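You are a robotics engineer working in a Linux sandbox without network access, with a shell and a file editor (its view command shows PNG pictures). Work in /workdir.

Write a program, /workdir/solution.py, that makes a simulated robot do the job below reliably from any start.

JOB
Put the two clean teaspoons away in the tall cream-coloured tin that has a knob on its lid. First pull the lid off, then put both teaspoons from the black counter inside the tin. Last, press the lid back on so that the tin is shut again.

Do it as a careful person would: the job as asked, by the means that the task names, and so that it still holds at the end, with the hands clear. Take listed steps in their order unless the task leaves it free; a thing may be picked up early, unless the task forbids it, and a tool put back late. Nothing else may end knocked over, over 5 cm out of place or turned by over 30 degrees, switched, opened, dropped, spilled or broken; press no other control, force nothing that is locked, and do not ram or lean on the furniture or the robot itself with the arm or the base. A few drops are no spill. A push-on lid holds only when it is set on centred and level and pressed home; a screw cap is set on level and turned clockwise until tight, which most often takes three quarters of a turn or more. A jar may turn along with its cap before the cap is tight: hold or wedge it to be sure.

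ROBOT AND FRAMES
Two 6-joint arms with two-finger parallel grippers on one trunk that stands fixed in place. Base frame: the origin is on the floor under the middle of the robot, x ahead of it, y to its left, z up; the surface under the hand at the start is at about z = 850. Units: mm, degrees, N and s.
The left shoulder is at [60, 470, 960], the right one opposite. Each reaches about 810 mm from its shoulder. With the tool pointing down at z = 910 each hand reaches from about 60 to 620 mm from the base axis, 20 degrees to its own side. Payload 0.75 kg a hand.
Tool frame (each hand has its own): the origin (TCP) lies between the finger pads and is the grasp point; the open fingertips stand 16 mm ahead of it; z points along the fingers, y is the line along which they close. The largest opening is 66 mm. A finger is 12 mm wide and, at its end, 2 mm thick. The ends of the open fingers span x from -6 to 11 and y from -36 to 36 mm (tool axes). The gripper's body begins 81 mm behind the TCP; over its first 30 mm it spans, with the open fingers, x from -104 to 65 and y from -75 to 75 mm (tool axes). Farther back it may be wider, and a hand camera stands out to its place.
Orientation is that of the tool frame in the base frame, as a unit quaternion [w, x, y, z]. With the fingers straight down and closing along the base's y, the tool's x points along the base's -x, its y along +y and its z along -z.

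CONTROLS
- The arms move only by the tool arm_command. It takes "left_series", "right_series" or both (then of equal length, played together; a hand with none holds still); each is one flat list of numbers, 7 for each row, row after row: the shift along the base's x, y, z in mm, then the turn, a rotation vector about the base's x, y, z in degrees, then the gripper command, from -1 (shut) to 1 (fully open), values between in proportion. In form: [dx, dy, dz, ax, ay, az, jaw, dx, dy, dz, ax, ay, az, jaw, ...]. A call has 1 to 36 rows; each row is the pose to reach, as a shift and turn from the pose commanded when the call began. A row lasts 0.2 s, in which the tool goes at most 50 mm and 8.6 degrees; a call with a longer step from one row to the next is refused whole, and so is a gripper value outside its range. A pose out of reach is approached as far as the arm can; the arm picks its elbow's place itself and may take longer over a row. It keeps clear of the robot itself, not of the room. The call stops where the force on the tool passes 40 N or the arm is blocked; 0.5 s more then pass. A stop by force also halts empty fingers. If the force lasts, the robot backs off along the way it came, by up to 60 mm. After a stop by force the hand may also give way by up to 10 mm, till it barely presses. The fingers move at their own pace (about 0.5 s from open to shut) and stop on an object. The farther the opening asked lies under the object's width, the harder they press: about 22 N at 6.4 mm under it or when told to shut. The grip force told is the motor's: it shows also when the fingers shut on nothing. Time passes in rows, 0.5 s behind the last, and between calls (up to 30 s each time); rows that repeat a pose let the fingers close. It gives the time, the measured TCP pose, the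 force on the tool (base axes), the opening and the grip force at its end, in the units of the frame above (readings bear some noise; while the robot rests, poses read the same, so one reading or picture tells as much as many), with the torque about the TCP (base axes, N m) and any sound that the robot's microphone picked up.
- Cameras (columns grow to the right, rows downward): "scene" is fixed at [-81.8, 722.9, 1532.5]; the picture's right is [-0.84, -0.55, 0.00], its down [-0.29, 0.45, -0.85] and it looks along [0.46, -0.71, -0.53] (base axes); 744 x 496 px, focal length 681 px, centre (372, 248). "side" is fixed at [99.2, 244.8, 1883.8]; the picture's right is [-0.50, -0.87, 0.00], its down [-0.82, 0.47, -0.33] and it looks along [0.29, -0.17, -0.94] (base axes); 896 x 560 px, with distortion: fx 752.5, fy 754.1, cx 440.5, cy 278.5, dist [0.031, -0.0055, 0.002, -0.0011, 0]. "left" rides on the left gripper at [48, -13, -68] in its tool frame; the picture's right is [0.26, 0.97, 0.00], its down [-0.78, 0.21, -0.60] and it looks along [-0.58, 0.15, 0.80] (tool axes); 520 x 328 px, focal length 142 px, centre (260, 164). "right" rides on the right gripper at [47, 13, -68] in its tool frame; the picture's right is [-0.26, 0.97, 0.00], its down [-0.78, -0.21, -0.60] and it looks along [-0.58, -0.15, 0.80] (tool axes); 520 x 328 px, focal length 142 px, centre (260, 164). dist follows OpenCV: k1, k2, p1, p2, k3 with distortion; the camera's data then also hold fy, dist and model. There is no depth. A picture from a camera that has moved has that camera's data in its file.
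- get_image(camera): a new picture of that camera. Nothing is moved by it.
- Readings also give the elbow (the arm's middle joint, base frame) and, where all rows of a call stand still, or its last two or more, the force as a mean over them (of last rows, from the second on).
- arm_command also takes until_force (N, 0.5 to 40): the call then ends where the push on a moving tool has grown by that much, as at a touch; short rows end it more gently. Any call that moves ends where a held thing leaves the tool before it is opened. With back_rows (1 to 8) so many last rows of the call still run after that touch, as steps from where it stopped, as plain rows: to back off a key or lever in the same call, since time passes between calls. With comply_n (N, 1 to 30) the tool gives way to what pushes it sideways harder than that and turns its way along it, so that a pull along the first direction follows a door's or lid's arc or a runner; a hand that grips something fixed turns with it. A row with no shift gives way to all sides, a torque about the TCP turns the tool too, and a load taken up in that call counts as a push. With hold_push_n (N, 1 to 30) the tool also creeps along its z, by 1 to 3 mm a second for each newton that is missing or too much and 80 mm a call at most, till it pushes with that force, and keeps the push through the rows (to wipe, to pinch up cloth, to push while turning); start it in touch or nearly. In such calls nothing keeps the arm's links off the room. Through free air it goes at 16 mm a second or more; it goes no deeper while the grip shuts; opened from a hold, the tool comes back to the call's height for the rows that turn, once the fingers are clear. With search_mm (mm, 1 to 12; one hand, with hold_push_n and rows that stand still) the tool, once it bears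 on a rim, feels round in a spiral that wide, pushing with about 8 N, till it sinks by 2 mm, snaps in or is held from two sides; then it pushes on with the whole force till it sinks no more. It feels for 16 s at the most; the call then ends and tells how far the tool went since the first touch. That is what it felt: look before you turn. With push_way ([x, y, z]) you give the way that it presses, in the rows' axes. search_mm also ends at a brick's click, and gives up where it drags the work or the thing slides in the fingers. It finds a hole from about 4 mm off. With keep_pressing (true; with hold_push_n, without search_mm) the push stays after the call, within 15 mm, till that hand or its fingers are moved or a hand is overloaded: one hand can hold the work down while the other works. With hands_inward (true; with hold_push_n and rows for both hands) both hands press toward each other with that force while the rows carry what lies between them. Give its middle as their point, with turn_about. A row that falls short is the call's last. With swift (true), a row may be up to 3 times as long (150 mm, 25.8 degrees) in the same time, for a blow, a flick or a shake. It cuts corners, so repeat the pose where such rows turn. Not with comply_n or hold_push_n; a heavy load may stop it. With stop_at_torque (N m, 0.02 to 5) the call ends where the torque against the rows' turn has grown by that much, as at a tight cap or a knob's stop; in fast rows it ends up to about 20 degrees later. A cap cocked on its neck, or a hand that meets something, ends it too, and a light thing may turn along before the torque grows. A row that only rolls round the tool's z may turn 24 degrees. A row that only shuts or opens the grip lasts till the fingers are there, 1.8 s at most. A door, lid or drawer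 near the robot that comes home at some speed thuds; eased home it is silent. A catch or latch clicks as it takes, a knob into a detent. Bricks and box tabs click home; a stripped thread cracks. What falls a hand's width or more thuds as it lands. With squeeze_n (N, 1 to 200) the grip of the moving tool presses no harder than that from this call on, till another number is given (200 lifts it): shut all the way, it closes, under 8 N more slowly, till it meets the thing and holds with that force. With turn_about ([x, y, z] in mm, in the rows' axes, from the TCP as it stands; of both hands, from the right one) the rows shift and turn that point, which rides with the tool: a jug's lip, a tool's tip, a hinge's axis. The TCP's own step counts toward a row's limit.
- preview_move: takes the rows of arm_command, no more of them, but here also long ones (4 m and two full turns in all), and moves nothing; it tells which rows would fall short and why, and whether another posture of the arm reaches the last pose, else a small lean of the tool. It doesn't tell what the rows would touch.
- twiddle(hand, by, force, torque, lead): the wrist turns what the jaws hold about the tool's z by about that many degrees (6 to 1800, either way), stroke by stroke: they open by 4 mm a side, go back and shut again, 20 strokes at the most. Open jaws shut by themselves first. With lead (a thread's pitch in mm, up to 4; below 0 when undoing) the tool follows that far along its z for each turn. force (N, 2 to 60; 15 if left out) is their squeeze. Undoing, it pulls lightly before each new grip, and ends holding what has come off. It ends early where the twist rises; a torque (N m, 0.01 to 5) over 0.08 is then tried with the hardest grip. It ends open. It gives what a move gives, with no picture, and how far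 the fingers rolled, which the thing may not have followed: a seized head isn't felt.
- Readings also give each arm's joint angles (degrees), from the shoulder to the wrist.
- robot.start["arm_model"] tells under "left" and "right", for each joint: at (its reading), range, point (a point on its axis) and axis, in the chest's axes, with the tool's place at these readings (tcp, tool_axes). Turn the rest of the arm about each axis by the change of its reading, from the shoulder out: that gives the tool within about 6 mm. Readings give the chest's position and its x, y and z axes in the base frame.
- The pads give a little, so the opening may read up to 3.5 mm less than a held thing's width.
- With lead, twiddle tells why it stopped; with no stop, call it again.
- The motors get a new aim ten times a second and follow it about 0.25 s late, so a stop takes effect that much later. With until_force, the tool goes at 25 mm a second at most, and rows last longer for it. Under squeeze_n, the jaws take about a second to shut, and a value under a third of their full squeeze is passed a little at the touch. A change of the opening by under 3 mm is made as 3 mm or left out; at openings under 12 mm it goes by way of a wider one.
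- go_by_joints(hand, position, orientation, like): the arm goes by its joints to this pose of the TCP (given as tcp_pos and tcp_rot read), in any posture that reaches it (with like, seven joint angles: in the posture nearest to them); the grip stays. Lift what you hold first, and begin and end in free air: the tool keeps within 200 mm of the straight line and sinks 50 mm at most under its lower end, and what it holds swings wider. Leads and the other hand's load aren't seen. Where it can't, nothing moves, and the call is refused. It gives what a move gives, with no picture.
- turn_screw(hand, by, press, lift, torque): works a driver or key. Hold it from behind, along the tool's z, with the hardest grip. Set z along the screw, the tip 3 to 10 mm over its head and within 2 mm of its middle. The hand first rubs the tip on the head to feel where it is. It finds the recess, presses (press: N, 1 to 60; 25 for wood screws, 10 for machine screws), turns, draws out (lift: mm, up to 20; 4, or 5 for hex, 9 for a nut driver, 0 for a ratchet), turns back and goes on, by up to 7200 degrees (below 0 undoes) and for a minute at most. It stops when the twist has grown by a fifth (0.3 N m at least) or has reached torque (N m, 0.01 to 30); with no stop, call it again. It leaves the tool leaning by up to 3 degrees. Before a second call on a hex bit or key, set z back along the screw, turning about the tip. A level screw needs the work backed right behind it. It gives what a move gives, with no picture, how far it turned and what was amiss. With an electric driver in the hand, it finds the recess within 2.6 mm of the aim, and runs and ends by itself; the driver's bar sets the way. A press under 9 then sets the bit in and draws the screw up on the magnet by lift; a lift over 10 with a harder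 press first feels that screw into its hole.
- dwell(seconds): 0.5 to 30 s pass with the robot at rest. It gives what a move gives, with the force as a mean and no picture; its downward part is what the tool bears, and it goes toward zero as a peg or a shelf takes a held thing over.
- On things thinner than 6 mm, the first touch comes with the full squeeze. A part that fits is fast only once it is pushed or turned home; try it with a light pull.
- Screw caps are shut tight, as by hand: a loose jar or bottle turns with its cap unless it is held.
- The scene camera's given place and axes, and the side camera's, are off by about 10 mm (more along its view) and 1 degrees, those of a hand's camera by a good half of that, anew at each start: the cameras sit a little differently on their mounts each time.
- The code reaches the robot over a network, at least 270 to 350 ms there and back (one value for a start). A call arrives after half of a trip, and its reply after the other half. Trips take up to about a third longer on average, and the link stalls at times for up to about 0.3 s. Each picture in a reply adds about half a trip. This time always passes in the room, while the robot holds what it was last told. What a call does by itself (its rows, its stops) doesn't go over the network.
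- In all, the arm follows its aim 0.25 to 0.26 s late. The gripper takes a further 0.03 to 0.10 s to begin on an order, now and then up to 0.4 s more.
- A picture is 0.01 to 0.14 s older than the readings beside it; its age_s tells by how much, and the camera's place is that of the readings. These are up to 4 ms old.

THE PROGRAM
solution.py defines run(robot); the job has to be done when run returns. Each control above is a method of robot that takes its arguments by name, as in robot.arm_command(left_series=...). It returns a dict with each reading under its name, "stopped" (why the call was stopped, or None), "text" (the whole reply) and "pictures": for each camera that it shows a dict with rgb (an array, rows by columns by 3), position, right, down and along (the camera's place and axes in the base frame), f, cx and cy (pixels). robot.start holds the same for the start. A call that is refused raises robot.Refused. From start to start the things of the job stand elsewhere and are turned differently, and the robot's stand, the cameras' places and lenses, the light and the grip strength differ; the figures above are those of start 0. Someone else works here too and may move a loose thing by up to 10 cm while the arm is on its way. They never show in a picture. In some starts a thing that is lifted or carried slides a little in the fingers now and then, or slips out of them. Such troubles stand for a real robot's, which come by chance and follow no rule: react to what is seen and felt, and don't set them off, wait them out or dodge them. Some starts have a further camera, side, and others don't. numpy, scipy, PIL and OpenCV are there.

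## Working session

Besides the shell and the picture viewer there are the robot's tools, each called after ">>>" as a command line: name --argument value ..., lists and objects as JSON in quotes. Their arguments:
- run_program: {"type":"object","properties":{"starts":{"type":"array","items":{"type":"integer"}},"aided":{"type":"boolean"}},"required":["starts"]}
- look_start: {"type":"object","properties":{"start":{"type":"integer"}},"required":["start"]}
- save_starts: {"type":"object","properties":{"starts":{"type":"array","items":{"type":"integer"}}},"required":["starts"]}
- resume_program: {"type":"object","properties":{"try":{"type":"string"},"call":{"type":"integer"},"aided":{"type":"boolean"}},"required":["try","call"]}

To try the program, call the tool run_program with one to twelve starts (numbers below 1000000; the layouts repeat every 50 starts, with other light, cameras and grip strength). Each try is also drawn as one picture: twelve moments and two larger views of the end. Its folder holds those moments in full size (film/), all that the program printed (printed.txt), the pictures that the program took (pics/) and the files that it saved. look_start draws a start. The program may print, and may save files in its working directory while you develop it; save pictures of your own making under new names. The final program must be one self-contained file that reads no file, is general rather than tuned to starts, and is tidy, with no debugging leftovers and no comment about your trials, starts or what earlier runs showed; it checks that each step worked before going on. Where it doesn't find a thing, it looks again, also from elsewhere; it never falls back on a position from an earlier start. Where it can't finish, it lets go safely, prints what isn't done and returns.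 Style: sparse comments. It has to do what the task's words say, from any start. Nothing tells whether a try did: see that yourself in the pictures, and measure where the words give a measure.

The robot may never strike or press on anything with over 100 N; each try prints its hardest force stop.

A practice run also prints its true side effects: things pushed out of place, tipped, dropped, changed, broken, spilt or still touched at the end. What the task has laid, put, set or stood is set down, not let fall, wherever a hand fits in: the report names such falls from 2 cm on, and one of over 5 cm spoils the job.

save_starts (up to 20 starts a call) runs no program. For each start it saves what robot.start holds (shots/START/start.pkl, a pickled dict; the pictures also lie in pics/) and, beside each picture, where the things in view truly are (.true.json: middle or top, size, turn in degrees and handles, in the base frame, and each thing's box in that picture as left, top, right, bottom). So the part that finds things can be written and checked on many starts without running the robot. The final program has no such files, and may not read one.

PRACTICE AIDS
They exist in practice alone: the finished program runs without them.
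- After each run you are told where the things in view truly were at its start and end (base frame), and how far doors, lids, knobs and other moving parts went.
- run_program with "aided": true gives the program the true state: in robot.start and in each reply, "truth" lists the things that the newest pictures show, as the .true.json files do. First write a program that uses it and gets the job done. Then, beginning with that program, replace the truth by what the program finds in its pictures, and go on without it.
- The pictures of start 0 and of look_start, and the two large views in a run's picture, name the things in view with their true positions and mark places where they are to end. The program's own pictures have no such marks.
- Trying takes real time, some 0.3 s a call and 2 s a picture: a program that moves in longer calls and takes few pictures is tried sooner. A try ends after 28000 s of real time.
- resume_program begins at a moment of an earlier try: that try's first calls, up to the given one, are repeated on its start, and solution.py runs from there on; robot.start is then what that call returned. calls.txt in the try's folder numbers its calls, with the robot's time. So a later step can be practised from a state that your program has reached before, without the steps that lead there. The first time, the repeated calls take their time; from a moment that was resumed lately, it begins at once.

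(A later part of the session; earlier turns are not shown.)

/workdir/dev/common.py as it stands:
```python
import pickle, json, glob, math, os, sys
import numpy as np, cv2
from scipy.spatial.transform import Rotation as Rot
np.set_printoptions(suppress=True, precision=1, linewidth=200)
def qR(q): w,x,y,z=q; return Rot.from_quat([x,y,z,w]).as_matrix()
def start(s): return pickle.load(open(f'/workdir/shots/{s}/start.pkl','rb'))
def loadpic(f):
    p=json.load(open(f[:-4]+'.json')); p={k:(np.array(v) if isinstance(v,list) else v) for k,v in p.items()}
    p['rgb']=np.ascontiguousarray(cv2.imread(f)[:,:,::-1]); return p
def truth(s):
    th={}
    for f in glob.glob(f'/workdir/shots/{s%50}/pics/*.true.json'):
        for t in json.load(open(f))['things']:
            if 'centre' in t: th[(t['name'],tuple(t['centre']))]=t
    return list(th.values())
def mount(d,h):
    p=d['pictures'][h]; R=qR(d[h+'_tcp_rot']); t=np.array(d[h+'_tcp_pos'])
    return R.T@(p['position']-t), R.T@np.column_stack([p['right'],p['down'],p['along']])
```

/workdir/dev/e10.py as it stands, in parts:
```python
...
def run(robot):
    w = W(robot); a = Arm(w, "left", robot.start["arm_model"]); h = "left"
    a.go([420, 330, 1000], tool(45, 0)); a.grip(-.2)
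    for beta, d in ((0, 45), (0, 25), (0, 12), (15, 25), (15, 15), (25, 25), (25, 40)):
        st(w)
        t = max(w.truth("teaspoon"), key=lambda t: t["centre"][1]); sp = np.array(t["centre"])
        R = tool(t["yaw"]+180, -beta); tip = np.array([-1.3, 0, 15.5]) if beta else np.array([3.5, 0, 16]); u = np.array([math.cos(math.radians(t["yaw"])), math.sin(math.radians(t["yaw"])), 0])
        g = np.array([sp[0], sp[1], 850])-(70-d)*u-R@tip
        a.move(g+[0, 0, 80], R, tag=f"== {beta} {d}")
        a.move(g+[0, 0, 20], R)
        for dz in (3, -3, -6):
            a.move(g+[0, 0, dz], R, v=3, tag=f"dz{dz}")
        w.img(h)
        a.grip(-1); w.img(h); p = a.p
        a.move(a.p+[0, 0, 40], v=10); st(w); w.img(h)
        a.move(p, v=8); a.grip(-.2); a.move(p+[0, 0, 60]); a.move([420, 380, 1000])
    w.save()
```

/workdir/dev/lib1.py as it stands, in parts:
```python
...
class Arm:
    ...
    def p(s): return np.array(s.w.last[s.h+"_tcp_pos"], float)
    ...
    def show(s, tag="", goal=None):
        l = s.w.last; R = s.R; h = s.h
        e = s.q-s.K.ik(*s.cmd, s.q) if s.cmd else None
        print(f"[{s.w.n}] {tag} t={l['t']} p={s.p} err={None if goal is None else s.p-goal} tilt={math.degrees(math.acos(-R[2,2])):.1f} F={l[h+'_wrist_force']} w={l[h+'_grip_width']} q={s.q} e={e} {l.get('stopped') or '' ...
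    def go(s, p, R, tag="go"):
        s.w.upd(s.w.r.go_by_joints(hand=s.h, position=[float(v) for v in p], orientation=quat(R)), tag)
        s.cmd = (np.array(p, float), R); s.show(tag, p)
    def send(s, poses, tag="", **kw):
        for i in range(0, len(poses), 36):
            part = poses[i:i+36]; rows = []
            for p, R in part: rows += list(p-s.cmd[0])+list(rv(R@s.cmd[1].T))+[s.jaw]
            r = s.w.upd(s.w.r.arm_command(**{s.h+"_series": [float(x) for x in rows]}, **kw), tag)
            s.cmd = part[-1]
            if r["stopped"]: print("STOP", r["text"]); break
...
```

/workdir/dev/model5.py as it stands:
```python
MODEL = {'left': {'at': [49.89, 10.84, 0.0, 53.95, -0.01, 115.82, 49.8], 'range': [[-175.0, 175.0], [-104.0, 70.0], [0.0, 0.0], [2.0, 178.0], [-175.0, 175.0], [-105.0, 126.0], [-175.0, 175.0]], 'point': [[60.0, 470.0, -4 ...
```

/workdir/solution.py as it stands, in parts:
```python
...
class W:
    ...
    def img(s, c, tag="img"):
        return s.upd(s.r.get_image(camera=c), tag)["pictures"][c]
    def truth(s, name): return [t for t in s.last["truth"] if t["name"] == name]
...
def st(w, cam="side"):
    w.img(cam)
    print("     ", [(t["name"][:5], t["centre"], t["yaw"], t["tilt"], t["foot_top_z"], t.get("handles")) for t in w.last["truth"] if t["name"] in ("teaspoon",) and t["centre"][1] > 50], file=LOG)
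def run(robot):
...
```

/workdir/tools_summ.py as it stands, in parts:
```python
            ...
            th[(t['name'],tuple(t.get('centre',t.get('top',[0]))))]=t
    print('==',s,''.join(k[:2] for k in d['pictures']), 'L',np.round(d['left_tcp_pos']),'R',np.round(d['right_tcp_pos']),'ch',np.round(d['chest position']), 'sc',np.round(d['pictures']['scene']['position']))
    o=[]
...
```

```bash
cd /workdir; cut -c1-150 runs/014_start1/dbg.txt | sed 's/ q=.*//' | grep -v "dz3\|dz-3"
```

```text
[1] go t=2.1 p=[420.1 328.4 986.7] err=[  0.1  -1.6 -13.3] tilt=2.1 F=[16.6, -6.8, 2.6] w=66.0
[2] grip t=3.5 p=[420.  329.1 986.6] err=None tilt=2.1 F=[11.5, -5.8, 1.7] w=26.0
      [('teasp', [410.0, 150.0, 857.0], -90.0, 0, [850.0, 864.0], [[410.0, 169.0, 857.0]])]
[4] == 0 45 t=6.5 p=[411.2 178.8 946.1] err=[1.2 0.3 0.1] tilt=0.3 F=[-11.8, 10.9, -1.7] w=26.0
[5]  t=8.1 p=[409.9 177.  887.3] err=[-0.1 -1.5  1.3] tilt=0.4 F=[2.2, -2.0, 5.7] w=26.0
[8] dz-6 t=13.4 p=[411.4 177.9 865.9] err=[ 1.4 -0.6  5.9] tilt=0.5 F=[3.5, -2.2, 18.8] w=25.0
[10] grip t=15.4 p=[414.3 178.1 865.6] err=None tilt=1.2 F=[2.2, 1.7, 10.4] w=6.5
[12]  t=17.6 p=[413.8 177.6 905.8] err=[-0.5 -0.5  0.2] tilt=1.3 F=[0.0, 0.6, -8.5] w=6.5
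      [('teasp', [416.0, 149.0, 898.0], -86.0, 0, [890.0, 905.0], [[414.0, 169.0, 898.0]])]
[15]  t=20.7 p=[414.8 176.  866.6] err=[ 0.5 -2.1  1. ] tilt=1.4 F=[1.1, -2.3, 5.4] w=6.5
[16] grip t=22.1 p=[413.4 176.2 866.1] err=None tilt=1.1 F=[1.8, -2.8, 10.1] w=25.7
[17]  t=23.5 p=[414.7 176.8 926.4] err=[ 0.4 -1.3  0.8] tilt=1.2 F=[0.1, 0.1, -8.6] w=26.5
[18]  t=26.6 p=[ 421.2  379.4 1003.9] err=[ 1.2 -0.6  3.9] tilt=2.0 F=[14.5, -4.3, 1.8] w=26.5
      [('teasp', [416.0, 149.0, 857.0], -86.0, 0, [850.0, 864.0], [[415.0, 168.0, 857.0]])]
[20] == 0 25 t=30.0 p=[414.  198.5 944.7] err=[ 1.4  1.1 -1.3] tilt=0.2 F=[-13.5, 10.6, -3.0] w=26.5
[21]  t=31.4 p=[413.7 196.4 887.6] err=[ 1.1 -1.   1.6] tilt=0.2 F=[2.4, -2.0, 6.0] w=26.5
[24] dz-6 t=36.6 p=[414.6 196.3 865.8] err=[ 2.  -1.1  5.8] tilt=0.5 F=[7.1, -4.0, 15.1] w=26.0
[26] grip t=38.6 p=[416.9 196.7 865.6] err=None tilt=0.9 F=[5.4, -0.9, 12.3] w=7.8
[28]  t=40.8 p=[416.6 195.9 905.8] err=[-0.3 -0.8  0.2] tilt=1.0 F=[0.0, -0.7, -9.6] w=7.8
      [('teasp', [422.0, 147.0, 898.0], -82.0, 16, [887.0, 909.0], [[419.0, 166.0, 898.0]])]
[31]  t=43.9 p=[416.8 196.1 866.4] err=[-0.1 -0.6  0.8] tilt=1.3 F=[1.8, -2.5, 5.5] w=7.5
[32] grip t=45.3 p=[413.3 195.7 865.8] err=None tilt=0.7 F=[-1.6, -1.8, 11.2] w=25.2
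[33]  t=46.8 p=[417.1 196.9 927.2] err=[0.2 0.2 1.6] tilt=0.9 F=[-0.6, -0.9, -7.7] w=26.5
[34]  t=49.6 p=[ 418.8  377.5 1004. ] err=[-1.2 -2.5  4. ] tilt=1.7 F=[14.2, -3.3, -0.6] w=26.5
      [('teasp', [422.0, 148.0, 857.0], -82.0, 18, [846.0, 869.0], [[419.0, 167.0, 857.0]])]
[36] == 0 12 t=52.8 p=[417.2 209.7 946.8] err=[3.8 0.8 0.8] tilt=0.4 F=[-13.6, 11.2, -3.4] w=26.5
[37]  t=54.4 p=[414.4 208.  886.6] err=[ 1.  -0.9  0.6] tilt=0.4 F=[1.9, -1.7, 6.6] w=26.5
[40] dz-6 t=59.4 p=[415.2 208.4 865.9] err=[ 1.8 -0.5  5.9] tilt=0.6 F=[2.7, -1.3, 15.6] w=26.3
[42] grip t=61.3 p=[418.1 208.7 865.7] err=None tilt=1.2 F=[1.7, 2.6, 11.9] w=7.8
[44]  t=63.4 p=[417.7 207.7 907.3] err=[-0.4 -1.   1.6] tilt=1.4 F=[0.2, 0.6, -8.8] w=7.5
      [('teasp', [427.0, 147.0, 900.0], -80.0, 18, [888.0, 911.0], [[424.0, 166.0, 899.0]])]
[47]  t=66.4 p=[418.2 207.5 866. ] err=[ 0.1 -1.2  0.3] tilt=1.6 F=[2.0, -2.5, 6.3] w=7.5
[48] grip t=67.9 p=[417.1 207.2 865.8] err=None tilt=1.4 F=[1.1, -3.4, 11.4] w=25.7
[49]  t=69.3 p=[418.7 208.  928.5] err=[ 0.6 -0.7  2.8] tilt=1.8 F=[0.6, -1.4, -9.1] w=26.5
[50]  t=72.2 p=[ 419.2  379.8 1002.9] err=[-0.8 -0.2  2.9] tilt=2.1 F=[8.7, -2.9, -3.8] w=26.5
      [('teasp', [432.0, 148.0, 857.0], -80.0, 13, [847.0, 868.0], [[429.0, 167.0, 857.0]])]
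[52] == 15 25 t=75.5 p=[423.3 195.2 945.4] err=[-0.4  0.2  0.1] tilt=14.8 F=[-12.5, 7.2, -1.5] w=26.5
[53]  t=77.2 p=[423.9 194.3 888.2] err=[ 0.2 -0.7  2.9] tilt=15.0 F=[2.4, -1.4, 6.3] w=26.5
[56] dz-6 t=82.2 p=[425.  194.3 864.8] err=[ 1.3 -0.7  5.5] tilt=15.2 F=[1.2, 0.0, 16.2] w=25.7
[58] grip t=84.2 p=[428.8 195.3 864.9] err=None tilt=15.7 F=[6.4, -0.7, 12.4] w=1.3
[60]  t=86.4 p=[429.2 195.  906.8] err=[ 0.4 -0.3  1.9] tilt=15.8 F=[1.2, -0.4, -10.1] w=1.3
      [('teasp', [439.0, 149.0, 907.0], -86.0, 87, [882.0, 931.0], [[437.0, 168.0, 904.0]])]
[63]  t=89.5 p=[430.4 194.3 866.8] err=[ 1.6 -1.   1.9] tilt=15.8 F=[2.4, -1.5, 6.2] w=1.3
[64] grip t=91.0 p=[430.7 194.7 866. ] err=None tilt=15.8 F=[2.3, 0.3, 5.5] w=26.3
[65]  t=92.4 p=[429.8 194.8 924.3] err=[ 1.  -0.5 -0.6] tilt=16.0 F=[-0.1, 0.3, -9.2] w=26.3
[66]  t=95.4 p=[ 421.   379.5 1004.7] err=[ 1.  -0.5  4.7] tilt=16.5 F=[0.3, -1.2, -8.6] w=26.3
      [('teasp', [424.0, 150.0, 857.0], -93.0, 18, [846.0, 869.0], [[425.0, 169.0, 857.0]])]
[68] == 15 15 t=98.8 p=[427.5 207.2 946.1] err=[ 0.5 -0.5  0.8] tilt=14.9 F=[-12.6, 7.6, -0.5] w=26.3
[69]  t=100.5 p=[427.5 206.4 886.7] err=[ 0.5 -1.3  1.4] tilt=15.3 F=[2.1, -2.4, 5.9] w=26.3
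[72] dz-6 t=105.5 p=[428.6 206.8 864.6] err=[ 1.6 -0.9  5.3] tilt=15.4 F=[0.1, 1.5, 13.9] w=25.5
[74] grip t=107.4 p=[430.7 207.2 864.6] err=None tilt=15.6 F=[2.6, -0.5, 12.1] w=1.6
[76]  t=109.5 p=[431.5 207.9 904.6] err=[0.8 0.7 0. ] tilt=15.5 F=[-0.2, 0.2, -9.6] w=1.6
      [('teasp', [428.0, 150.0, 901.0], -89.0, 92, [881.0, 921.0], [[428.0, 169.0, 899.0]])]
[79]  t=112.5 p=[431.7 206.3 866.4] err=[ 1.  -0.9  1.8] tilt=15.5 F=[2.9, -0.1, 6.1] w=1.6
[80] grip t=114.0 p=[431.4 206.5 864.7] err=None tilt=15.5 F=[-3.2, 2.6, 4.5] w=26.8
[81]  t=115.5 p=[431.5 207.8 927.4] err=[0.8 0.6 2.8] tilt=15.3 F=[-0.2, 0.2, -8.4] w=26.5
[82]  t=118.3 p=[ 419.1  380.  1003.1] err=[-0.9  0.   3.1] tilt=15.6 F=[0.7, -0.5, -8.5] w=26.5
      [('teasp', [442.0, 149.0, 857.0], -86.0, 5, [849.0, 865.0], [[441.0, 168.0, 857.0]])]
[84] == 25 25 t=121.6 p=[437.6 199.6 945.7] err=[-0.9  0.4  1.1] tilt=24.7 F=[-12.3, 6.8, 0.0] w=26.5
[85]  t=123.2 p=[439.1 199.6 886.5] err=[0.6 0.4 1.9] tilt=24.9 F=[2.0, -1.8, 5.9] w=26.5
[88] dz-6 t=128.2 p=[440.6 199.3 863.4] err=[2.1 0.1 4.8] tilt=25.2 F=[3.8, -0.7, 13.0] w=26.0
[90] grip t=130.1 p=[442.2 199.8 863.3] err=None tilt=25.5 F=[1.0, 1.2, 9.0] w=7.8
[92]  t=132.2 p=[443.4 200.  904.5] err=[1.2 0.2 1.2] tilt=25.2 F=[0.6, 0.1, -9.9] w=7.8
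      [('teasp', [450.0, 148.0, 898.0], -85.0, 7, [889.0, 907.0], [[448.0, 168.0, 898.0]])]
[95]  t=135.3 p=[443.9 199.7 864.5] err=[ 1.7 -0.1  1.2] tilt=25.1 F=[3.8, 0.2, 6.0] w=7.8
[96] grip t=136.7 p=[442.8 199.2 863.2] err=None tilt=25.4 F=[4.2, 0.0, 5.9] w=26.8
[97]  t=138.3 p=[442.3 199.6 925. ] err=[ 0.1 -0.2  1.7] tilt=25.4 F=[1.0, 0.7, -9.1] w=26.8
[98]  t=141.2 p=[ 420.4  379.9 1004.4] err=[ 0.4 -0.1  4.4] tilt=25.3 F=[1.2, -1.2, -8.1] w=26.8
      [('teasp', [451.0, 149.0, 857.0], -84.0, 5, [849.0, 865.0], [[449.0, 168.0, 857.0]])]
[100] == 25 40 t=144.8 p=[447.9 186.6 944.9] err=[0.6 2.4 0.3] tilt=24.9 F=[-13.0, 7.5, -0.1] w=26.8
[101]  t=146.5 p=[448.7 184.4 886.3] err=[1.4 0.2 1.7] tilt=25.3 F=[2.6, -0.9, 6.0] w=26.8
[104] dz-6 t=151.6 p=[449.7 183.9 863.5] err=[ 2.4 -0.3  4.9] tilt=25.3 F=[1.7, 1.5, 13.5] w=26.3
[106] grip t=153.5 p=[451.5 184.3 863.3] err=None tilt=25.4 F=[3.2, 1.9, 8.9] w=6.5
[108]  t=155.7 p=[451.7 185.5 903.6] err=[0.2 1.2 0.3] tilt=25.3 F=[-0.3, 0.6, -9.8] w=6.5
      [('teasp', [460.0, 149.0, 898.0], -81.0, 6, [889.0, 908.0], [[457.0, 168.0, 898.0]])]
[111]  t=158.8 p=[452.3 184.1 865. ] err=[ 0.8 -0.2  1.7] tilt=25.3 F=[1.7, -0.8, 5.8] w=6.5
[112] grip t=160.2 p=[451.7 183.2 863.9] err=None tilt=25.3 F=[2.0, -0.7, 5.0] w=26.5
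[113]  t=161.8 p=[451.7 185.3 925.9] err=[0.2 1.  2.6] tilt=25.2 F=[-0.4, -0.5, -8.9] w=26.5
[114]  t=164.8 p=[ 420.1  379.4 1004.4] err=[ 0.1 -0.6  4.4] tilt=25.2 F=[1.5, -1.6, -8.5] w=26.5
```

```bash
cd /workdir; cat > tmp/tab.py <<'EOF'
import sys; sys.path.insert(0,'dev')
from common import *
L=np.array([60,470]);R=np.array([60,-470])
rows=[]
for s in range(50):
    T=truth(s)
    tin=np.array([t for t in T if t['name']=='tea canister'][0]['centre'][:2])
    sp=sorted([t['centre'][:2] for t in T if t['name']=='teaspoon'],key=lambda p:-p[1])
    can=np.array([t for t in T if t['name']=='can of tomatoes'][0]['centre'][:2]); sh=can-[330,0]
    rows.append((max(np.linalg.norm(tin-L),np.linalg.norm(tin-R)),s,sh,tin,tin-sh,np.linalg.norm(tin-L),np.linalg.norm(tin-R)))
for r in sorted(rows,key=lambda r:r[0]): print(r[1],r[2].astype(int),r[3].astype(int),r[4].astype(int),int(r[5]),int(r[6]),sep=' ',end=' | ')
print(); print({t['name']:(t['centre'],t.get('size')) for t in truth(0)+truth(1)+truth(3)})
EOF
python3 tmp/tab.py
```

```text
Traceback (most recent call last):
  File "/workdir/tmp/tab.py", line 9, in <module>
    can=np.array([t for t in T if t['name']=='can of tomatoes'][0]['centre'][:2]); sh=can-[330,0]
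                 ~~~~~~~~~~~~~~~~~~~~~~~~~~~~~~~~~~~~~~~~~~~~~~^^^
IndexError: list index out of range
```

```bash
cd /workdir; sed -i "s/    can=np.array.*/    sh=np.array(sp[0])-[410,200] if sp[0][1]>100 else np.array(sp[0])-[430,-190]/" tmp/tab.py; python3 tmp/tab.py
```

```text
0 [0 0] [448 -19] [448 -19] 624 594 | 28 [  0 -50] [459 -70] [459 -20] 671 564 | 34 [  0 -50] [548   0] [548  50] 677 677 | 19 [ 0 50] [481  72] [481  22] 579 686 | 3 [50  0] [527  36] [477  36] 637 688 | 18 [50 50] [502  58] [452   8] 604 688 | 27 [  0 -50] [566  -4] [566  46] 693 687 | 7 [ 0 50] [552  19] [552 -31] 667 693 | 26 [0 0] [521 -50] [521 -50] 694 623 | 22 [50  0] [552  24] [502  24] 664 697 | 42 [50  0] [562 -16] [512 -16] 698 676 | 48 [ 0 50] [546 -35] [546 -85] 700 652 | 1 [  0 -50] [569 -12] [569  38] 701 684 | 2 [  0 150] [550  32] [ 550 -118] 657 701 | 15 [ 0 50] [564  19] [564 -31] 676 702 | 21 [ 0 50] [571 -12] [571 -62] 702 686 | 6 [  0 -50] [556 -28] [556  22] 702 664 | 14 [  0 -50] [495 -83] [495 -33] 703 582 | 20 [ 0 50] [574  12] [574 -38] 688 704 | 37 [ 0 50] [579   7] [579 -43] 695 704 | 45 [  0 -50] [563  28] [563  78] 669 707 | 8 [  0 -50] [571  22] [571  72] 679 709 | 36 [  0 -50] [574 -26] [574  24] 714 679 | 30 [  0 -50] [554 -59] [554  -9] 723 642 | 41 [  0 -50] [531  83] [531 133] 609 726 | 23 [ 0 50] [600  23] [600 -27] 701 731 | 35 [  0 -50] [583  43] [583  93] 675 732 | 32 [  0 -50] [578 -51] [578  -1] 734 666 | 39 [ 0 50] [541  86] [541  36] 615 735 | 11 [  0 -50] [585 -50] [585   0] 738 672 | 31 [50  0] [588  57] [538  57] 670 745 | 38 [ 0 50] [603  49] [603  -1] 687 751 | 46 [  0 -50] [594 -68] [594 -18] 758 668 | 16 [50  0] [584  79] [534  79] 653 758 | 43 [50  0] [574 -95] [524 -95] 763 636 | 49 [ 50 -50] [607  68] [557 118] 678 767 | 40 [ 0 50] [622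  68] [622  18] 690 778 | 24 [ 50 -50] [625 -69] [575 -19] 780 692 | 29 [  0 -50] [620 -77] [620 -27] 782 684 | 47 [ 0 50] [569 126] [569  76] 614 783 | 44 [ 50 -50] [627 -76] [577 -26] 787 690 | 9 [50  0] [594 109] [544 109] 644 787 | 5 [ 0 50] [616  98] [616  48] 668 794 | 25 [50  0] [ 570 -145] [ 520 -145] 798 604 | 12 [50  0] [ 606 -121] [ 556 -121] 804 648 | 13 [50  0] [629 118] [579 118] 669 818 | 10 [50  0] [ 639 -112] [ 589 -112] 820 680 | 4 [100   0] [637 126] [537 126] 671 829 | 17 [50 50] [645 152] [595 102] 665 853 | 33 [100 -50] [ 657 -155] [ 557 -105] 864 675 | 
{'tea canister': ([527.0, 36.0, 917.0], [106.0, 106.0, 135.0]), 'teaspoon': ([480.0, -190.0, 857.0], [140.0, 29.0, 14.0]), 'lid': ([527.0, 36.0, 993.0], [112.0, 112.0, 44.0]), 'can of tomatoes': ([380.0, 0.0, 905.0], [75.0, 75.0, 110.0]), 'garlic bulb': ([569.0, 519.0, 877.0], [18.0, 13.0, 54.0]), 'ramekin': ([400.0, -360.0, 873.0], [90.0, 88.0, 46.0]), 'garlic skin': ([579.0, 507.0, 866.0], [17.0, 17.0, 27.0])}
```

```bash
mkdir -p /workdir/src; cd /workdir; cat > src/a_head.py <<'EOF'
"""Put both teaspoons into the cream tin: pull the lid, stow the spoons, press the lid home."""
import math

import cv2
import numpy as np
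from scipy import ndimage
from scipy.spatial.transform import Rotation

UP = np.array([0.0, 0.0, 1.0])
COUNTER = 850.0
TIN_RADIUS, TIN_HEIGHT = 53.0, 135.0
RIM = COUNTER + TIN_HEIGHT
LID_RADIUS = 56.0
KNOB_RISE = 39.0  # middle of the knob over the lid's lower edge
LID_SHUT = RIM - 14.0  # height of that edge on the shut tin
SPOON_LENGTH = 140.0
FINGERTIP = np.array([3.5, 0.0, 16.0])
MAX_OPENING = 66.0


class Failure(Exception):
    pass


def unit(v):
    return v / np.linalg.norm(v)


def turn(vector):
    return Rotation.from_rotvec(vector, degrees=True).as_matrix()


def turn_vector(matrix):
    return Rotation.from_matrix(matrix).as_rotvec(degrees=True)


def heading(degrees):
    return np.array([math.cos(math.radians(degrees)), math.sin(math.radians(degrees)), 0.0])


def bearing(v):
    return math.degrees(math.atan2(v[1], v[0]))


def wrap(degrees):
    return (degrees + 180.0) % 360.0 - 180.0


def at_height(p, z):
    return np.array([p[0], p[1], z], float)


def flat_distance(a, b):
    return math.hypot(a[0] - b[0], a[1] - b[1])


def tool_axes(azimuth, tilt):
    """Fingers leaning by tilt from straight down toward azimuth, and closing level."""
    z = math.sin(math.radians(tilt)) * heading(azimuth) - math.cos(math.radians(tilt)) * UP
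    y = heading(azimuth + 90.0)
    return np.column_stack([np.cross(y, z), y, z])


EOF
cat > src/b_arm.py <<'EOF'
class Chain:
    """Kinematics of one arm: shoulder yaw and pitch, elbow and a spherical wrist."""

    JOINTS = [0, 1, 3, 4, 5, 6]

    def __init__(self, model, chest):
        self.zero = np.array(model["at"])[self.JOINTS]
        self.limits = np.array(model["range"])[self.JOINTS] + [6.0, -6.0]
        self.limits[2, 0] = 24.0  # short of a stretched elbow
        self.limits[4] = 10.0, self.limits[4, 1] + 4.0  # short of a straight wrist
        self.points = np.array(model["point"])[self.JOINTS] + chest
        self.axes = np.array([unit(np.array(model["axis"][j])) for j in self.JOINTS])
        self.tcp = np.array(model["tcp"]) + chest
        self.frame = Rotation.from_matrix(np.array(model["tool_axes"]).T).as_matrix()
        self.shoulder, elbow, wrist = self.points[1], self.points[2], self.points[4]
        self.upper = np.linalg.norm(elbow - self.shoulder)
        self.fore = np.linalg.norm(wrist - elbow)
        self.hand = np.linalg.norm(self.tcp - wrist)
        self.offset, self.sign = np.zeros(6), np.ones(6)
        p, axes = self.forward(self.zero)
        first = self._angles(p, axes)
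        self.sign = np.sign([self._angles(*self.forward(self.zero + e))[j] - first[j]
                             for j, e in enumerate(np.eye(6))])
        self.offset = self.zero - self.sign * first

    def forward(self, q):
        axes, shift = np.eye(3), np.zeros(3)
        for step, point in zip(turn(self.axes * (q - self.zero)[:, None]), self.points):
            shift = shift + axes @ (point - step @ point)
            axes = axes @ step
        return axes @ self.tcp + shift, axes @ self.frame

    def links(self, p, axes):
        """Elbow and wrist for tool poses; the elbow is NaN out of reach."""
        wrist = p - self.hand * axes[..., 2]
        line = wrist - self.shoulder
        length = np.linalg.norm(line, axis=-1, keepdims=True)
        line = line / length
        over = UP - line[..., 2:] * line
        over /= np.linalg.norm(over, axis=-1, keepdims=True)
        along = (self.upper ** 2 - self.fore ** 2 + length ** 2) / (2 * length)
        with np.errstate(invalid="ignore"):
            return self.shoulder + along * line + np.sqrt(self.upper ** 2 - along ** 2) * over, wrist

    def _angles(self, p, axes):
        def between(a, b, about):
            return np.degrees(np.arctan2((np.cross(a, b) * about).sum(-1), (a * b).sum(-1)))

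        elbow, wrist = self.links(p, axes)
        upper, fore = (elbow - self.shoulder) / self.upper, (wrist - elbow) / self.fore
        side = np.cross(UP, wrist - self.shoulder)
        side /= np.linalg.norm(side, axis=-1, keepdims=True)
        bend = np.cross(fore, axes[..., 2])
        bend /= np.linalg.norm(bend, axis=-1, keepdims=True)
        return np.stack([between(np.array([0.0, 1.0, 0.0]), side, UP), between(UP, upper, side),
                         between(upper, fore, side), between(side, bend, fore),
                         between(fore, axes[..., 2], bend), between(bend, axes[..., 1], axes[..., 2])], -1)

    def inverse(self, p, axes):
        return self.sign * self._angles(p, axes) + self.offset

    def reaches(self, p, axes):
        q = self.inverse(p, axes)
        return ((q > self.limits[:, 0]) & (q < self.limits[:, 1])).all(-1)


class Link:
    """The robot's controls together with its newest readings."""

    def __init__(self, robot):
        self.robot = robot
        self.readings = dict(robot.start)
        self.sounds = []
        self.count = 0  #D

    def call(self, control, **arguments):
        reply = getattr(self.robot, control)(**arguments)
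        self.readings.update(reply)
        if reply.get("heard"):
            self.sounds.append(str(reply["heard"]))
        self.count += 1  #D
        if reply.get("heard") or reply.get("stopped"): log("  !!", reply.get("heard"), reply.get("stopped"))  #D
        return reply


class Arm:
    """Moves one hand, making up for how far its soft joints trail their command."""

    def __init__(self, link, side):
        self.link, self.side = link, side
        self.chain = Chain(link.readings["arm_model"][side], np.array(link.readings["chest position"], float))
        self.shoulder = self.chain.shoulder
        self.lag = np.array([[0.12, 2.2, 0.75, 0.2, 0.25, 0.1], [-0.1, 0.18, 0.1, -0.2, -0.1, -0.1]])
        self.opening = MAX_OPENING
        self.command = self.p, self.axes

    def read(self, name):
        return self.link.readings[f"{self.side}_{name}"]

    @property
    def p(self):
        return np.array(self.read("tcp_pos"), float)

    @property
    def axes(self):
        w, x, y, z = self.read("tcp_rot")
        return Rotation.from_quat([x, y, z, w]).as_matrix()

    @property
    def q(self):
        return self.chain.inverse(self.p, self.axes)

    @property
    def width(self):
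        return float(self.read("grip_width"))

    def azimuth(self, point):
        return bearing(point - self.shoulder)

    def jump(self, p, axes):
        """Goes by joints through free air, which also makes the commanded pose known."""
        x, y, z, w = Rotation.from_matrix(axes).as_quat().tolist()
        like = np.insert(self.chain.inverse(p, axes), 2, 0.0).tolist()
        self.link.call("go_by_joints", hand=self.side, position=p.tolist(), orientation=[w, x, y, z], like=like)
        self.command = p, axes
        self.report("jump", p)  #D

    def send(self, poses, **options):
        """Plays commanded poses; False where the robot stopped them."""
        rows, last = [], self.command
        for p, axes in poses:
            swing = turn_vector(axes @ last[1].T)
            count = math.ceil(max(np.linalg.norm(p - last[0]) / 48, np.linalg.norm(swing) / 8.2, 1))
            rows += [(last[0] + (p - last[0]) * k / count, turn(swing * k / count) @ last[1])
                     for k in range(1, count + 1)]
            last = p, axes
        jaw = 2 * self.opening / MAX_OPENING - 1
        for first in range(0, len(rows), 36):
            part = rows[first:first + 36]
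            series = [[*(p - self.command[0]), *turn_vector(axes @ self.command[1].T), jaw] for p, axes in part]
            reply = self.link.call("arm_command", **{f"{self.side}_series": np.ravel(series).tolist()}, **options)
            if reply["stopped"]:
                self.command = self.chain.forward(self.q - self.lag.mean(0))
                return False
            self.command = part[-1]
        return True

    def follow(self, path, free=True):
        """Runs through joint postures; in free air it learns the lag from where it ends."""
        reference = self.q
        lag = reference - self.chain.inverse(*self.command)
        way, poses = np.full(6, -1), []
        if not free or np.abs(lag - self.lag.mean(0)).max() > 2.5:
            lag = np.clip(lag, self.lag[1], self.lag[0])
        for q in path:
            moved = np.abs(q - reference) > 0.04
            way = np.where(moved, q > reference, way)
            lag = np.where(moved, np.where(q > reference, self.lag[1], self.lag[0]), lag)
            reference = np.where(moved, q, reference)
            poses.append(self.chain.forward(q - lag))
        done = self.send(poses)
        if done and free:
            error = np.clip(self.q - path[-1], -0.8, 0.8)
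            for joint in np.flatnonzero(way >= 0):
                self.lag[way[joint], joint] += 0.7 * error[joint]
            self.lag[0] = np.maximum(self.lag[0], self.lag[1])
        return done

    def line(self, p, axes, step, start=None):
        """Postures along a straight line, easing into its end."""
        p0, axes0 = start or (self.p, self.axes)
        swing = turn_vector(axes @ axes0.T)
        count = math.ceil(max(np.linalg.norm(p - p0) / step, np.linalg.norm(swing) / 6.0, 1))
        parts = np.append(np.arange(1, count), [count - 0.3, count]) / count
        return self.chain.inverse(p0 + parts[:, None] * (p - p0), turn(parts[:, None] * swing) @ axes0)

    def move(self, p, axes=None, step=20.0, free=True):
        path = self.line(p, self.axes if axes is None else axes, step)
        if np.isnan(path).any():
            raise Failure(f"the {self.side} hand cannot reach {np.round(p).tolist()}")
        done = self.follow(path, free)
        self.report("move", p)  #D
        return done

    def settle(self, p, axes, tolerance=1.0, step=10.0, tries=4):
        for _ in range(tries):
            self.move(p, axes, step)
            if np.linalg.norm(self.p - p) < tolerance:
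                return

    def grip(self, opening, **options):
        self.opening = opening
        self.send([self.command] * 2, **options)
        self.report("grip")  #D

    def report(self, tag, goal=None):  #D
        log(f"[{self.link.count}] {self.side[0]} {tag} t={self.link.readings['t']} p={self.p} err={None if goal is None else self.p - goal} tilt={math.degrees(math.acos(-self.axes[2, 2])):.1f} F={self.read('wrist_force')} w={self.width} e={np.round(self.q - self.chain.inverse(*self.command), 2).tolist()}")  #D

EOF
cat > src/dbg.py <<'EOF'
import pickle
np.set_printoptions(suppress=True, precision=1, linewidth=200)
_LOG = open("dbg.txt", "w")
def log(*a): print(*a, file=_LOG, flush=True)
EOF
cat > tmp/t1.py <<'EOF'
import sys; sys.path.insert(0,'/workdir/dev')
import os; os.chdir('/workdir/tmp')
exec(open('/workdir/src/a_head.py').read()+open('/workdir/src/dbg.py').read()+open('/workdir/src/b_arm.py').read())
from common import start
for s in (0,5,7):
  d=start(s)
  class Rb: start=d
  L=Link(Rb)
  for side in('left','right'):
    a=Arm(L,side); c=a.chain
    print(side,c.sign,c.offset,c.upper,c.fore,c.hand,a.q,d[side+'_joint angles'],d['chest position'])
    e=[]
    for k in range(300):
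        q=np.random.uniform(c.limits[:,0],c.limits[:,1]); q[0]=np.random.uniform(-80,80); q[1]=np.random.uniform(0,60); q[2]=np.random.uniform(24,110)
        e.append(c.inverse(*c.forward(q))-q)
    print('   ',np.round(np.percentile(np.abs(e),95,axis=0),3).tolist())
EOF
python3 tmp/t1.py
```

```text
left [-1.  1.  1. -1.  1. -1.] [  0.  -11.2  11.2   0.    0.   -0. ] 305.85725428702847 299.9630810616533 199.70490730074695 [ -0.1 -18.3  87.3   0.  111.5  -0.3] [-0.1, -18.4, 0.0, 87.3, 0.0, 111.4, -0.3] [0.1, -0.1, 960.0]
    [0.019, 0.028, 0.054, 0.14, 0.086, 0.137]
right [1. 1. 1. 1. 1. 1.] [ -0.  -11.2  11.2   0.    0.   -0. ] 305.8697271715525 300.0145496471797 199.70971433558262 [ 59.7  13.7  49.7   0.  117.1  59.6] [59.7, 13.7, 0.0, 49.7, 0.0, 117.1, 59.6] [0.1, -0.1, 960.0]
    [0.018, 0.035, 0.069, 0.15, 0.089, 0.149]
left [-1.  1.  1. -1.  1. -1.] [  0.  -11.2  11.2   0.    0.   -0. ] 305.8070797087602 300.0343480336876 199.71084096763505 [ 49.9  10.9  53.9   0.  115.8  49.7] [49.9, 10.8, 0.0, 53.9, 0.0, 115.8, 49.8] [-0.1, 0.1, 960.0]
    [0.01, 0.009, 0.02, 0.138, 0.072, 0.106]
right [1. 1. 1. 1. 1. 1.] [ -0.  -11.2  11.2   0.    0.   -0. ] 305.86472500110233 299.96583138751 199.8001251250861 [ 60.4  27.8  26.7  -0.  125.6  60.3] [60.4, 27.7, 0.0, 26.9, 0.0, 125.5, 60.3] [-0.1, 0.1, 960.0]
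    [0.02, 0.025, 0.055, 0.166, 0.075, 0.148]
left [-1.  1.  1. -1.  1. -1.] [ -0.  -11.2  11.2   0.    0.   -0. ] 305.88942446577005 299.94442818628914 199.71304414083727 [ 59.5  10.   55.    0.  115.7  59.3] [59.5, 10.0, 0.0, 55.1, 0.0, 115.6, 59.4] [-0.3, 0.1, 960.0]
    [0.026, 0.059, 0.112, 0.178, 0.097, 0.171]
right [1. 1. 1. 1. 1. 1.] [ -0.  -11.2  11.2   0.    0.   -0. ] 305.88097358286285 300.0372310230848 199.80500494231865 [  0.  -19.2  90.6  -0.1 109.    0.2] [0.0, -19.2, 0.0, 90.7, -0.1, 108.9, 0.2] [-0.3, 0.1, 960.0]
    [0.026, 0.029, 0.058, 0.135, 0.093, 0.13]
```

```bash
cd /workdir; python3 - <<'EOF'
s=open('src/b_arm.py').read()
i=s.index('class Link:')
chain='''class Chain:
    """Kinematics of one arm: shoulder yaw and pitch, elbow bend, and the wrist's roll, bend and roll."""

    LOWEST = np.array([-120.0, -60.0, 14.0, -165.0, 10.0, -168.0])
    HIGHEST = np.array([120.0, 77.0, 150.0, 165.0, 124.0, 168.0])

    def __init__(self, model, chest):
        points = np.array(model["point"]) + chest
        self.shoulder, elbow, wrist = points[1], points[3], points[5]
        self.upper = np.linalg.norm(elbow - self.shoulder)
        self.fore = np.linalg.norm(wrist - elbow)
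        self.hand = np.linalg.norm(np.array(model["tcp"]) + chest - wrist)

    def forward(self, q):
        upper = Rotation.from_euler("ZY", q[..., :2], degrees=True).as_matrix()
        fore = upper @ turn(q[..., 2:3] * [0.0, 1.0, 0.0])
        axes = fore @ Rotation.from_euler("ZYZ", q[..., 3:], degrees=True).as_matrix()
        return self.shoulder + self.upper * upper[..., 2] + self.fore * fore[..., 2] + self.hand * axes[..., 2], axes

    def links(self, p, axes):
        """Elbow and wrist for tool poses; the elbow is NaN out of reach."""
        wrist = p - self.hand * axes[..., 2]
        length = np.linalg.norm(wrist - self.shoulder, axis=-1, keepdims=True)
        line = (wrist - self.shoulder) / length
        along = (self.upper ** 2 - self.fore ** 2 + length ** 2) / (2 * length)
        with np.errstate(invalid="ignore"):
            rise = np.sqrt(self.upper ** 2 - along ** 2)
        return self.shoulder + along * line + rise * unit(UP - line[..., 2:] * line), wrist

    def inverse(self, p, axes):
        def between(a, b, about):
            return np.degrees(np.arctan2((np.cross(a, b) * about).sum(-1), (a * b).sum(-1)))

        elbow, wrist = self.links(p, axes)
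        upper, fore, hand = elbow - self.shoulder, unit(wrist - elbow), axes[..., 2]
        side, bend = unit(np.cross(UP, wrist - self.shoulder)), unit(np.cross(fore, hand))
        return np.stack([between(heading(90.0), side, UP), between(UP, upper, side), between(upper, fore, side),
                         between(side, bend, fore), between(fore, hand, bend), between(bend, axes[..., 1], hand)], -1)

    def reaches(self, p, axes):
        q = self.inverse(p, axes)
        return ((q > self.LOWEST) & (q < self.HIGHEST)).all(-1)


'''
s=chain+s[i:]
s=s.replace('''    def jump(self, p, axes):
        """Goes by joints through free air, which also makes the commanded pose known."""
        x, y, z, w = Rotation.from_matrix(axes).as_quat().tolist()
        like = np.insert(self.chain.inverse(p, axes), 2, 0.0).tolist()
        self.link.call("go_by_joints", hand=self.side, position=p.tolist(), orientation=[w, x, y, z], like=like)
        self.command = p, axes
        self.report("jump", p)  #D
''','''    def sync(self):
        """Makes the commanded pose known, by commanding the present one in free air."""
        self.command = self.p, self.axes
        self.link.call("go_by_joints", hand=self.side, position=self.read("tcp_pos"),
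                       orientation=self.read("tcp_rot"), like=self.read("joint angles"))
        self.report("sync", self.command[0])  #D
''')
s=s.replace("[[0.12, 2.2, 0.75, 0.2, 0.25, 0.1], [-0.1, 0.18, 0.1, -0.2, -0.1, -0.1]]","[[0.11, 2.2, 0.75, 0.2, 0.25, 0.1], [-0.11, 0.18, 0.1, -0.2, -0.1, -0.1]]")
open('src/b_arm.py','w').write(s)
s=open('src/a_head.py').read()
s=s.replace("return v / np.linalg.norm(v)","return v / np.linalg.norm(v, axis=-1, keepdims=True)")
open('src/a_head.py','w').write(s)
s=open('tmp/t1.py').read()
s=s.replace("c.sign,c.offset,","").replace("c.limits[:,0],c.limits[:,1]","c.LOWEST,c.HIGHEST")
open('tmp/t1.py','w').write(s)
EOF
python3 tmp/t1.py
cat > dev/e11.py <<'EOF'
def tr(L, name, cam="side"):
    r = L.call("get_image", camera=cam)
    return [t for t in r["truth"] if t["name"] == name]
def show(L):
    r = L.call("get_image", camera="side")
    log("     ", [(t["name"][:5], t["centre"], t["yaw"], t["tilt"], t["foot_top_z"]) for t in r["truth"] if t["name"] in ("teaspoon", "lid", "tea canister")])
def jmove(a, p, R):
    q0, q1 = a.q, a.chain.inverse(p, R); n = max(2, math.ceil(np.abs(q1-q0).max()/4))
    a.follow([q0+(q1-q0)*k/n for k in range(1, n+1)]); a.report("jmove", p)
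def run(robot):
    L = Link(robot); A = {s: Arm(L, s) for s in ("left", "right")}
    T = robot.start["truth"]
    tin = np.array([t for t in T if t["name"] == "tea canister"][0]["centre"])
    sps = sorted([np.array(t["centre"]) for t in T if t["name"] == "teaspoon"], key=lambda p: -p[1])
    for a in A.values():
        a.sync(); jmove(a, a.shoulder+[330, 0, 150], tool_axes(0, 20))
    a = A["left"]; k = at_height(tin, 1012); R = tool_axes(a.azimuth(k), 48); g = k - R@[3, 0, 2]
    jmove(a, g-50*R[:, 2]+10*UP, R); a.move(g-20*R[:, 2], R); a.settle(g, R)
    a.grip(0); a.move(a.p+45*UP, step=6, free=False)
    d = np.array([620, 300, 0.]); R2 = tool_axes(a.azimuth(d), 48)
    a.move(at_height(d, a.p[2]), R2); a.move(at_height(d, 915), R2); a.move(at_height(d, 886), R2, 5, free=False)
    a.grip(66); a.move(a.p-40*R2[:, 2]+30*UP); show(L)
    for side, sp, (dd, tau, tz, tt) in zip(("left", "right"), sps, ((25, 60, 975, 15), (25, 70, 995, 0))):
        a = A[side]; R = tool_axes(90, 0); g = at_height(sp, 850)+[0, 70-dd, 0]-R@FINGERTIP
        a.opening = 28
        jmove(a, g+150*UP, R); a.move(g+20*UP, R); a.settle(g+8*UP, R); a.move(g-4*UP, R, 4, free=False)
        a.grip(0); a.move(g+30*UP, R, 8); a.move(g+150*UP, R); show(L)
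        az = a.azimuth(tin); R = tool_axes(az, 75)
        jmove(a, a.shoulder+heading(az)*520+170*UP, tool_axes(az, 60))
        jmove(a, at_height(tin, 1118)+heading(az)*15-R@FINGERTIP, R); show(L)
        R = tool_axes(az, tau)
        a.move(at_height(tin, tz)+heading(az)*tt-R@FINGERTIP, R, 10); show(L)
        L.call("get_image", camera="scene"); L.call("get_image", camera=side)
        a.grip(20); show(L); L.call("get_image", camera=side)
        a.move(a.p-50*R[:, 2]+30*UP)
        jmove(a, a.shoulder+[330, 0, 150], tool_axes(0, 20))
    show(L)
EOF
cat src/a_head.py src/dbg.py src/b_arm.py dev/e11.py > solution.py
```

```text
left 305.85725428702847 299.9630810616533 199.70490730074695 [  0.1  -7.1  76.1   0.  111.5   0.3] [-0.1, -18.4, 0.0, 87.3, 0.0, 111.4, -0.3] [0.1, -0.1, 960.0]
    [0.0, 0.0, 0.0, 0.0, 0.0, 0.0]
right 305.8697271715525 300.0145496471797 199.70971433558262 [ 59.7  24.9  38.5  -0.  117.   59.7] [59.7, 13.7, 0.0, 49.7, 0.0, 117.1, 59.6] [0.1, -0.1, 960.0]
    [0.0, 0.0, 0.0, 0.0, 0.0, 0.0]
left 305.8070797087602 300.0343480336876 199.71084096763505 [-49.9  22.1  42.7   0.  115.8 -49.7] [49.9, 10.8, 0.0, 53.9, 0.0, 115.8, 49.8] [-0.1, 0.1, 960.0]
    [0.0, 0.0, 0.0, 0.0, 0.0, 0.0]
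right 305.86472500110233 299.96583138751 199.8001251250861 [ 60.4  39.   15.5  -0.1 125.6  60.4] [60.4, 27.7, 0.0, 26.9, 0.0, 125.5, 60.3] [-0.1, 0.1, 960.0]
    [0.0, 0.0, 0.0, 0.0, 0.0, 0.0]
left 305.88942446577005 299.94442818628914 199.71304414083727 [-59.5  21.2  43.8  -0.  115.6 -59.4] [59.5, 10.0, 0.0, 55.1, 0.0, 115.6, 59.4] [-0.3, 0.1, 960.0]
    [0.0, 0.0, 0.0, 0.0, 0.0, 0.0]
right 305.88097358286285 300.0372310230848 199.80500494231865 [  0.   -8.   79.4  -0.1 109.    0.2] [0.0, -19.2, 0.0, 90.7, -0.1, 108.9, 0.2] [-0.3, 0.1, 960.0]
    [0.0, 0.0, 0.0, 0.0, 0.0, 0.0]
```

>>> run_program --starts '[1]' --aided true

```text
start 1: the program ran to its end; ended at 124 s after 60 calls; force stops 0; side effects: none; picture: runs/015_start1/film.png
truly, at the start (base frame, mm): tea canister middle [569.0, -12.0, 917.0], turned 75.0 degrees; teaspoon middle [410.0, 150.0, 857.0], turned -90.0 degrees; teaspoon middle [430.0, -240.0, 857.0], turned -90.0 degrees; can of tomatoes middle [330.0, -50.0, 905.0], turned -90.0 degrees; lid middle [569.0, -12.0, 993.0], turned 75.0 degrees; ramekin middle [350.0, -410.0, 873.0], turned -90.0 degrees
truly, at the end (base frame, mm): tea canister middle [567.0, -19.0, 917.0], turned 75.0 degrees; teaspoon middle [502.0, 147.0, 857.0], turned -79.0 degrees; teaspoon middle [572.0, -22.0, 907.0], turned -120.0 degrees; ramekin middle [350.0, -410.0, 873.0], turned -90.0 degrees; mortar middle [598.0, -462.0, 895.0], turned -90.0 degrees; kitchen scale middle [390.0, -630.0, 859.0], turned -90.0 degrees; garlic bulb middle [569.0, 469.0, 877.0], turned -90.0 degrees; garlic skin middle [558.0, 467.0, 866.0], turned -90.0 degrees; garlic skin middle [563.0, 456.0, 866.0], turned -90.0 degrees; garlic skin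 middle [578.0, 457.0, 866.0], turned -90.0 degrees; garlic skin middle [579.0, 474.0, 866.0], turned -90.0 degrees; kitchen scale tare button middle [304.0, -685.0, 869.0], slid to -0.0 (shut 0.0, open 2.0); lid middle [629.0, 320.0, 872.0], turned 102.0 degrees; pestle middle [620.0, -670.0, 869.0], turned -65.0 degrees; bowl middle [750.0, 450.0, 884.0], turned -90.0 degrees
truly, parts that move: kitchen scale tare button slides from 0 (shut) to 2 (open) mm: -0 at the start, -0 to -0 on the way, -0 at the end
```

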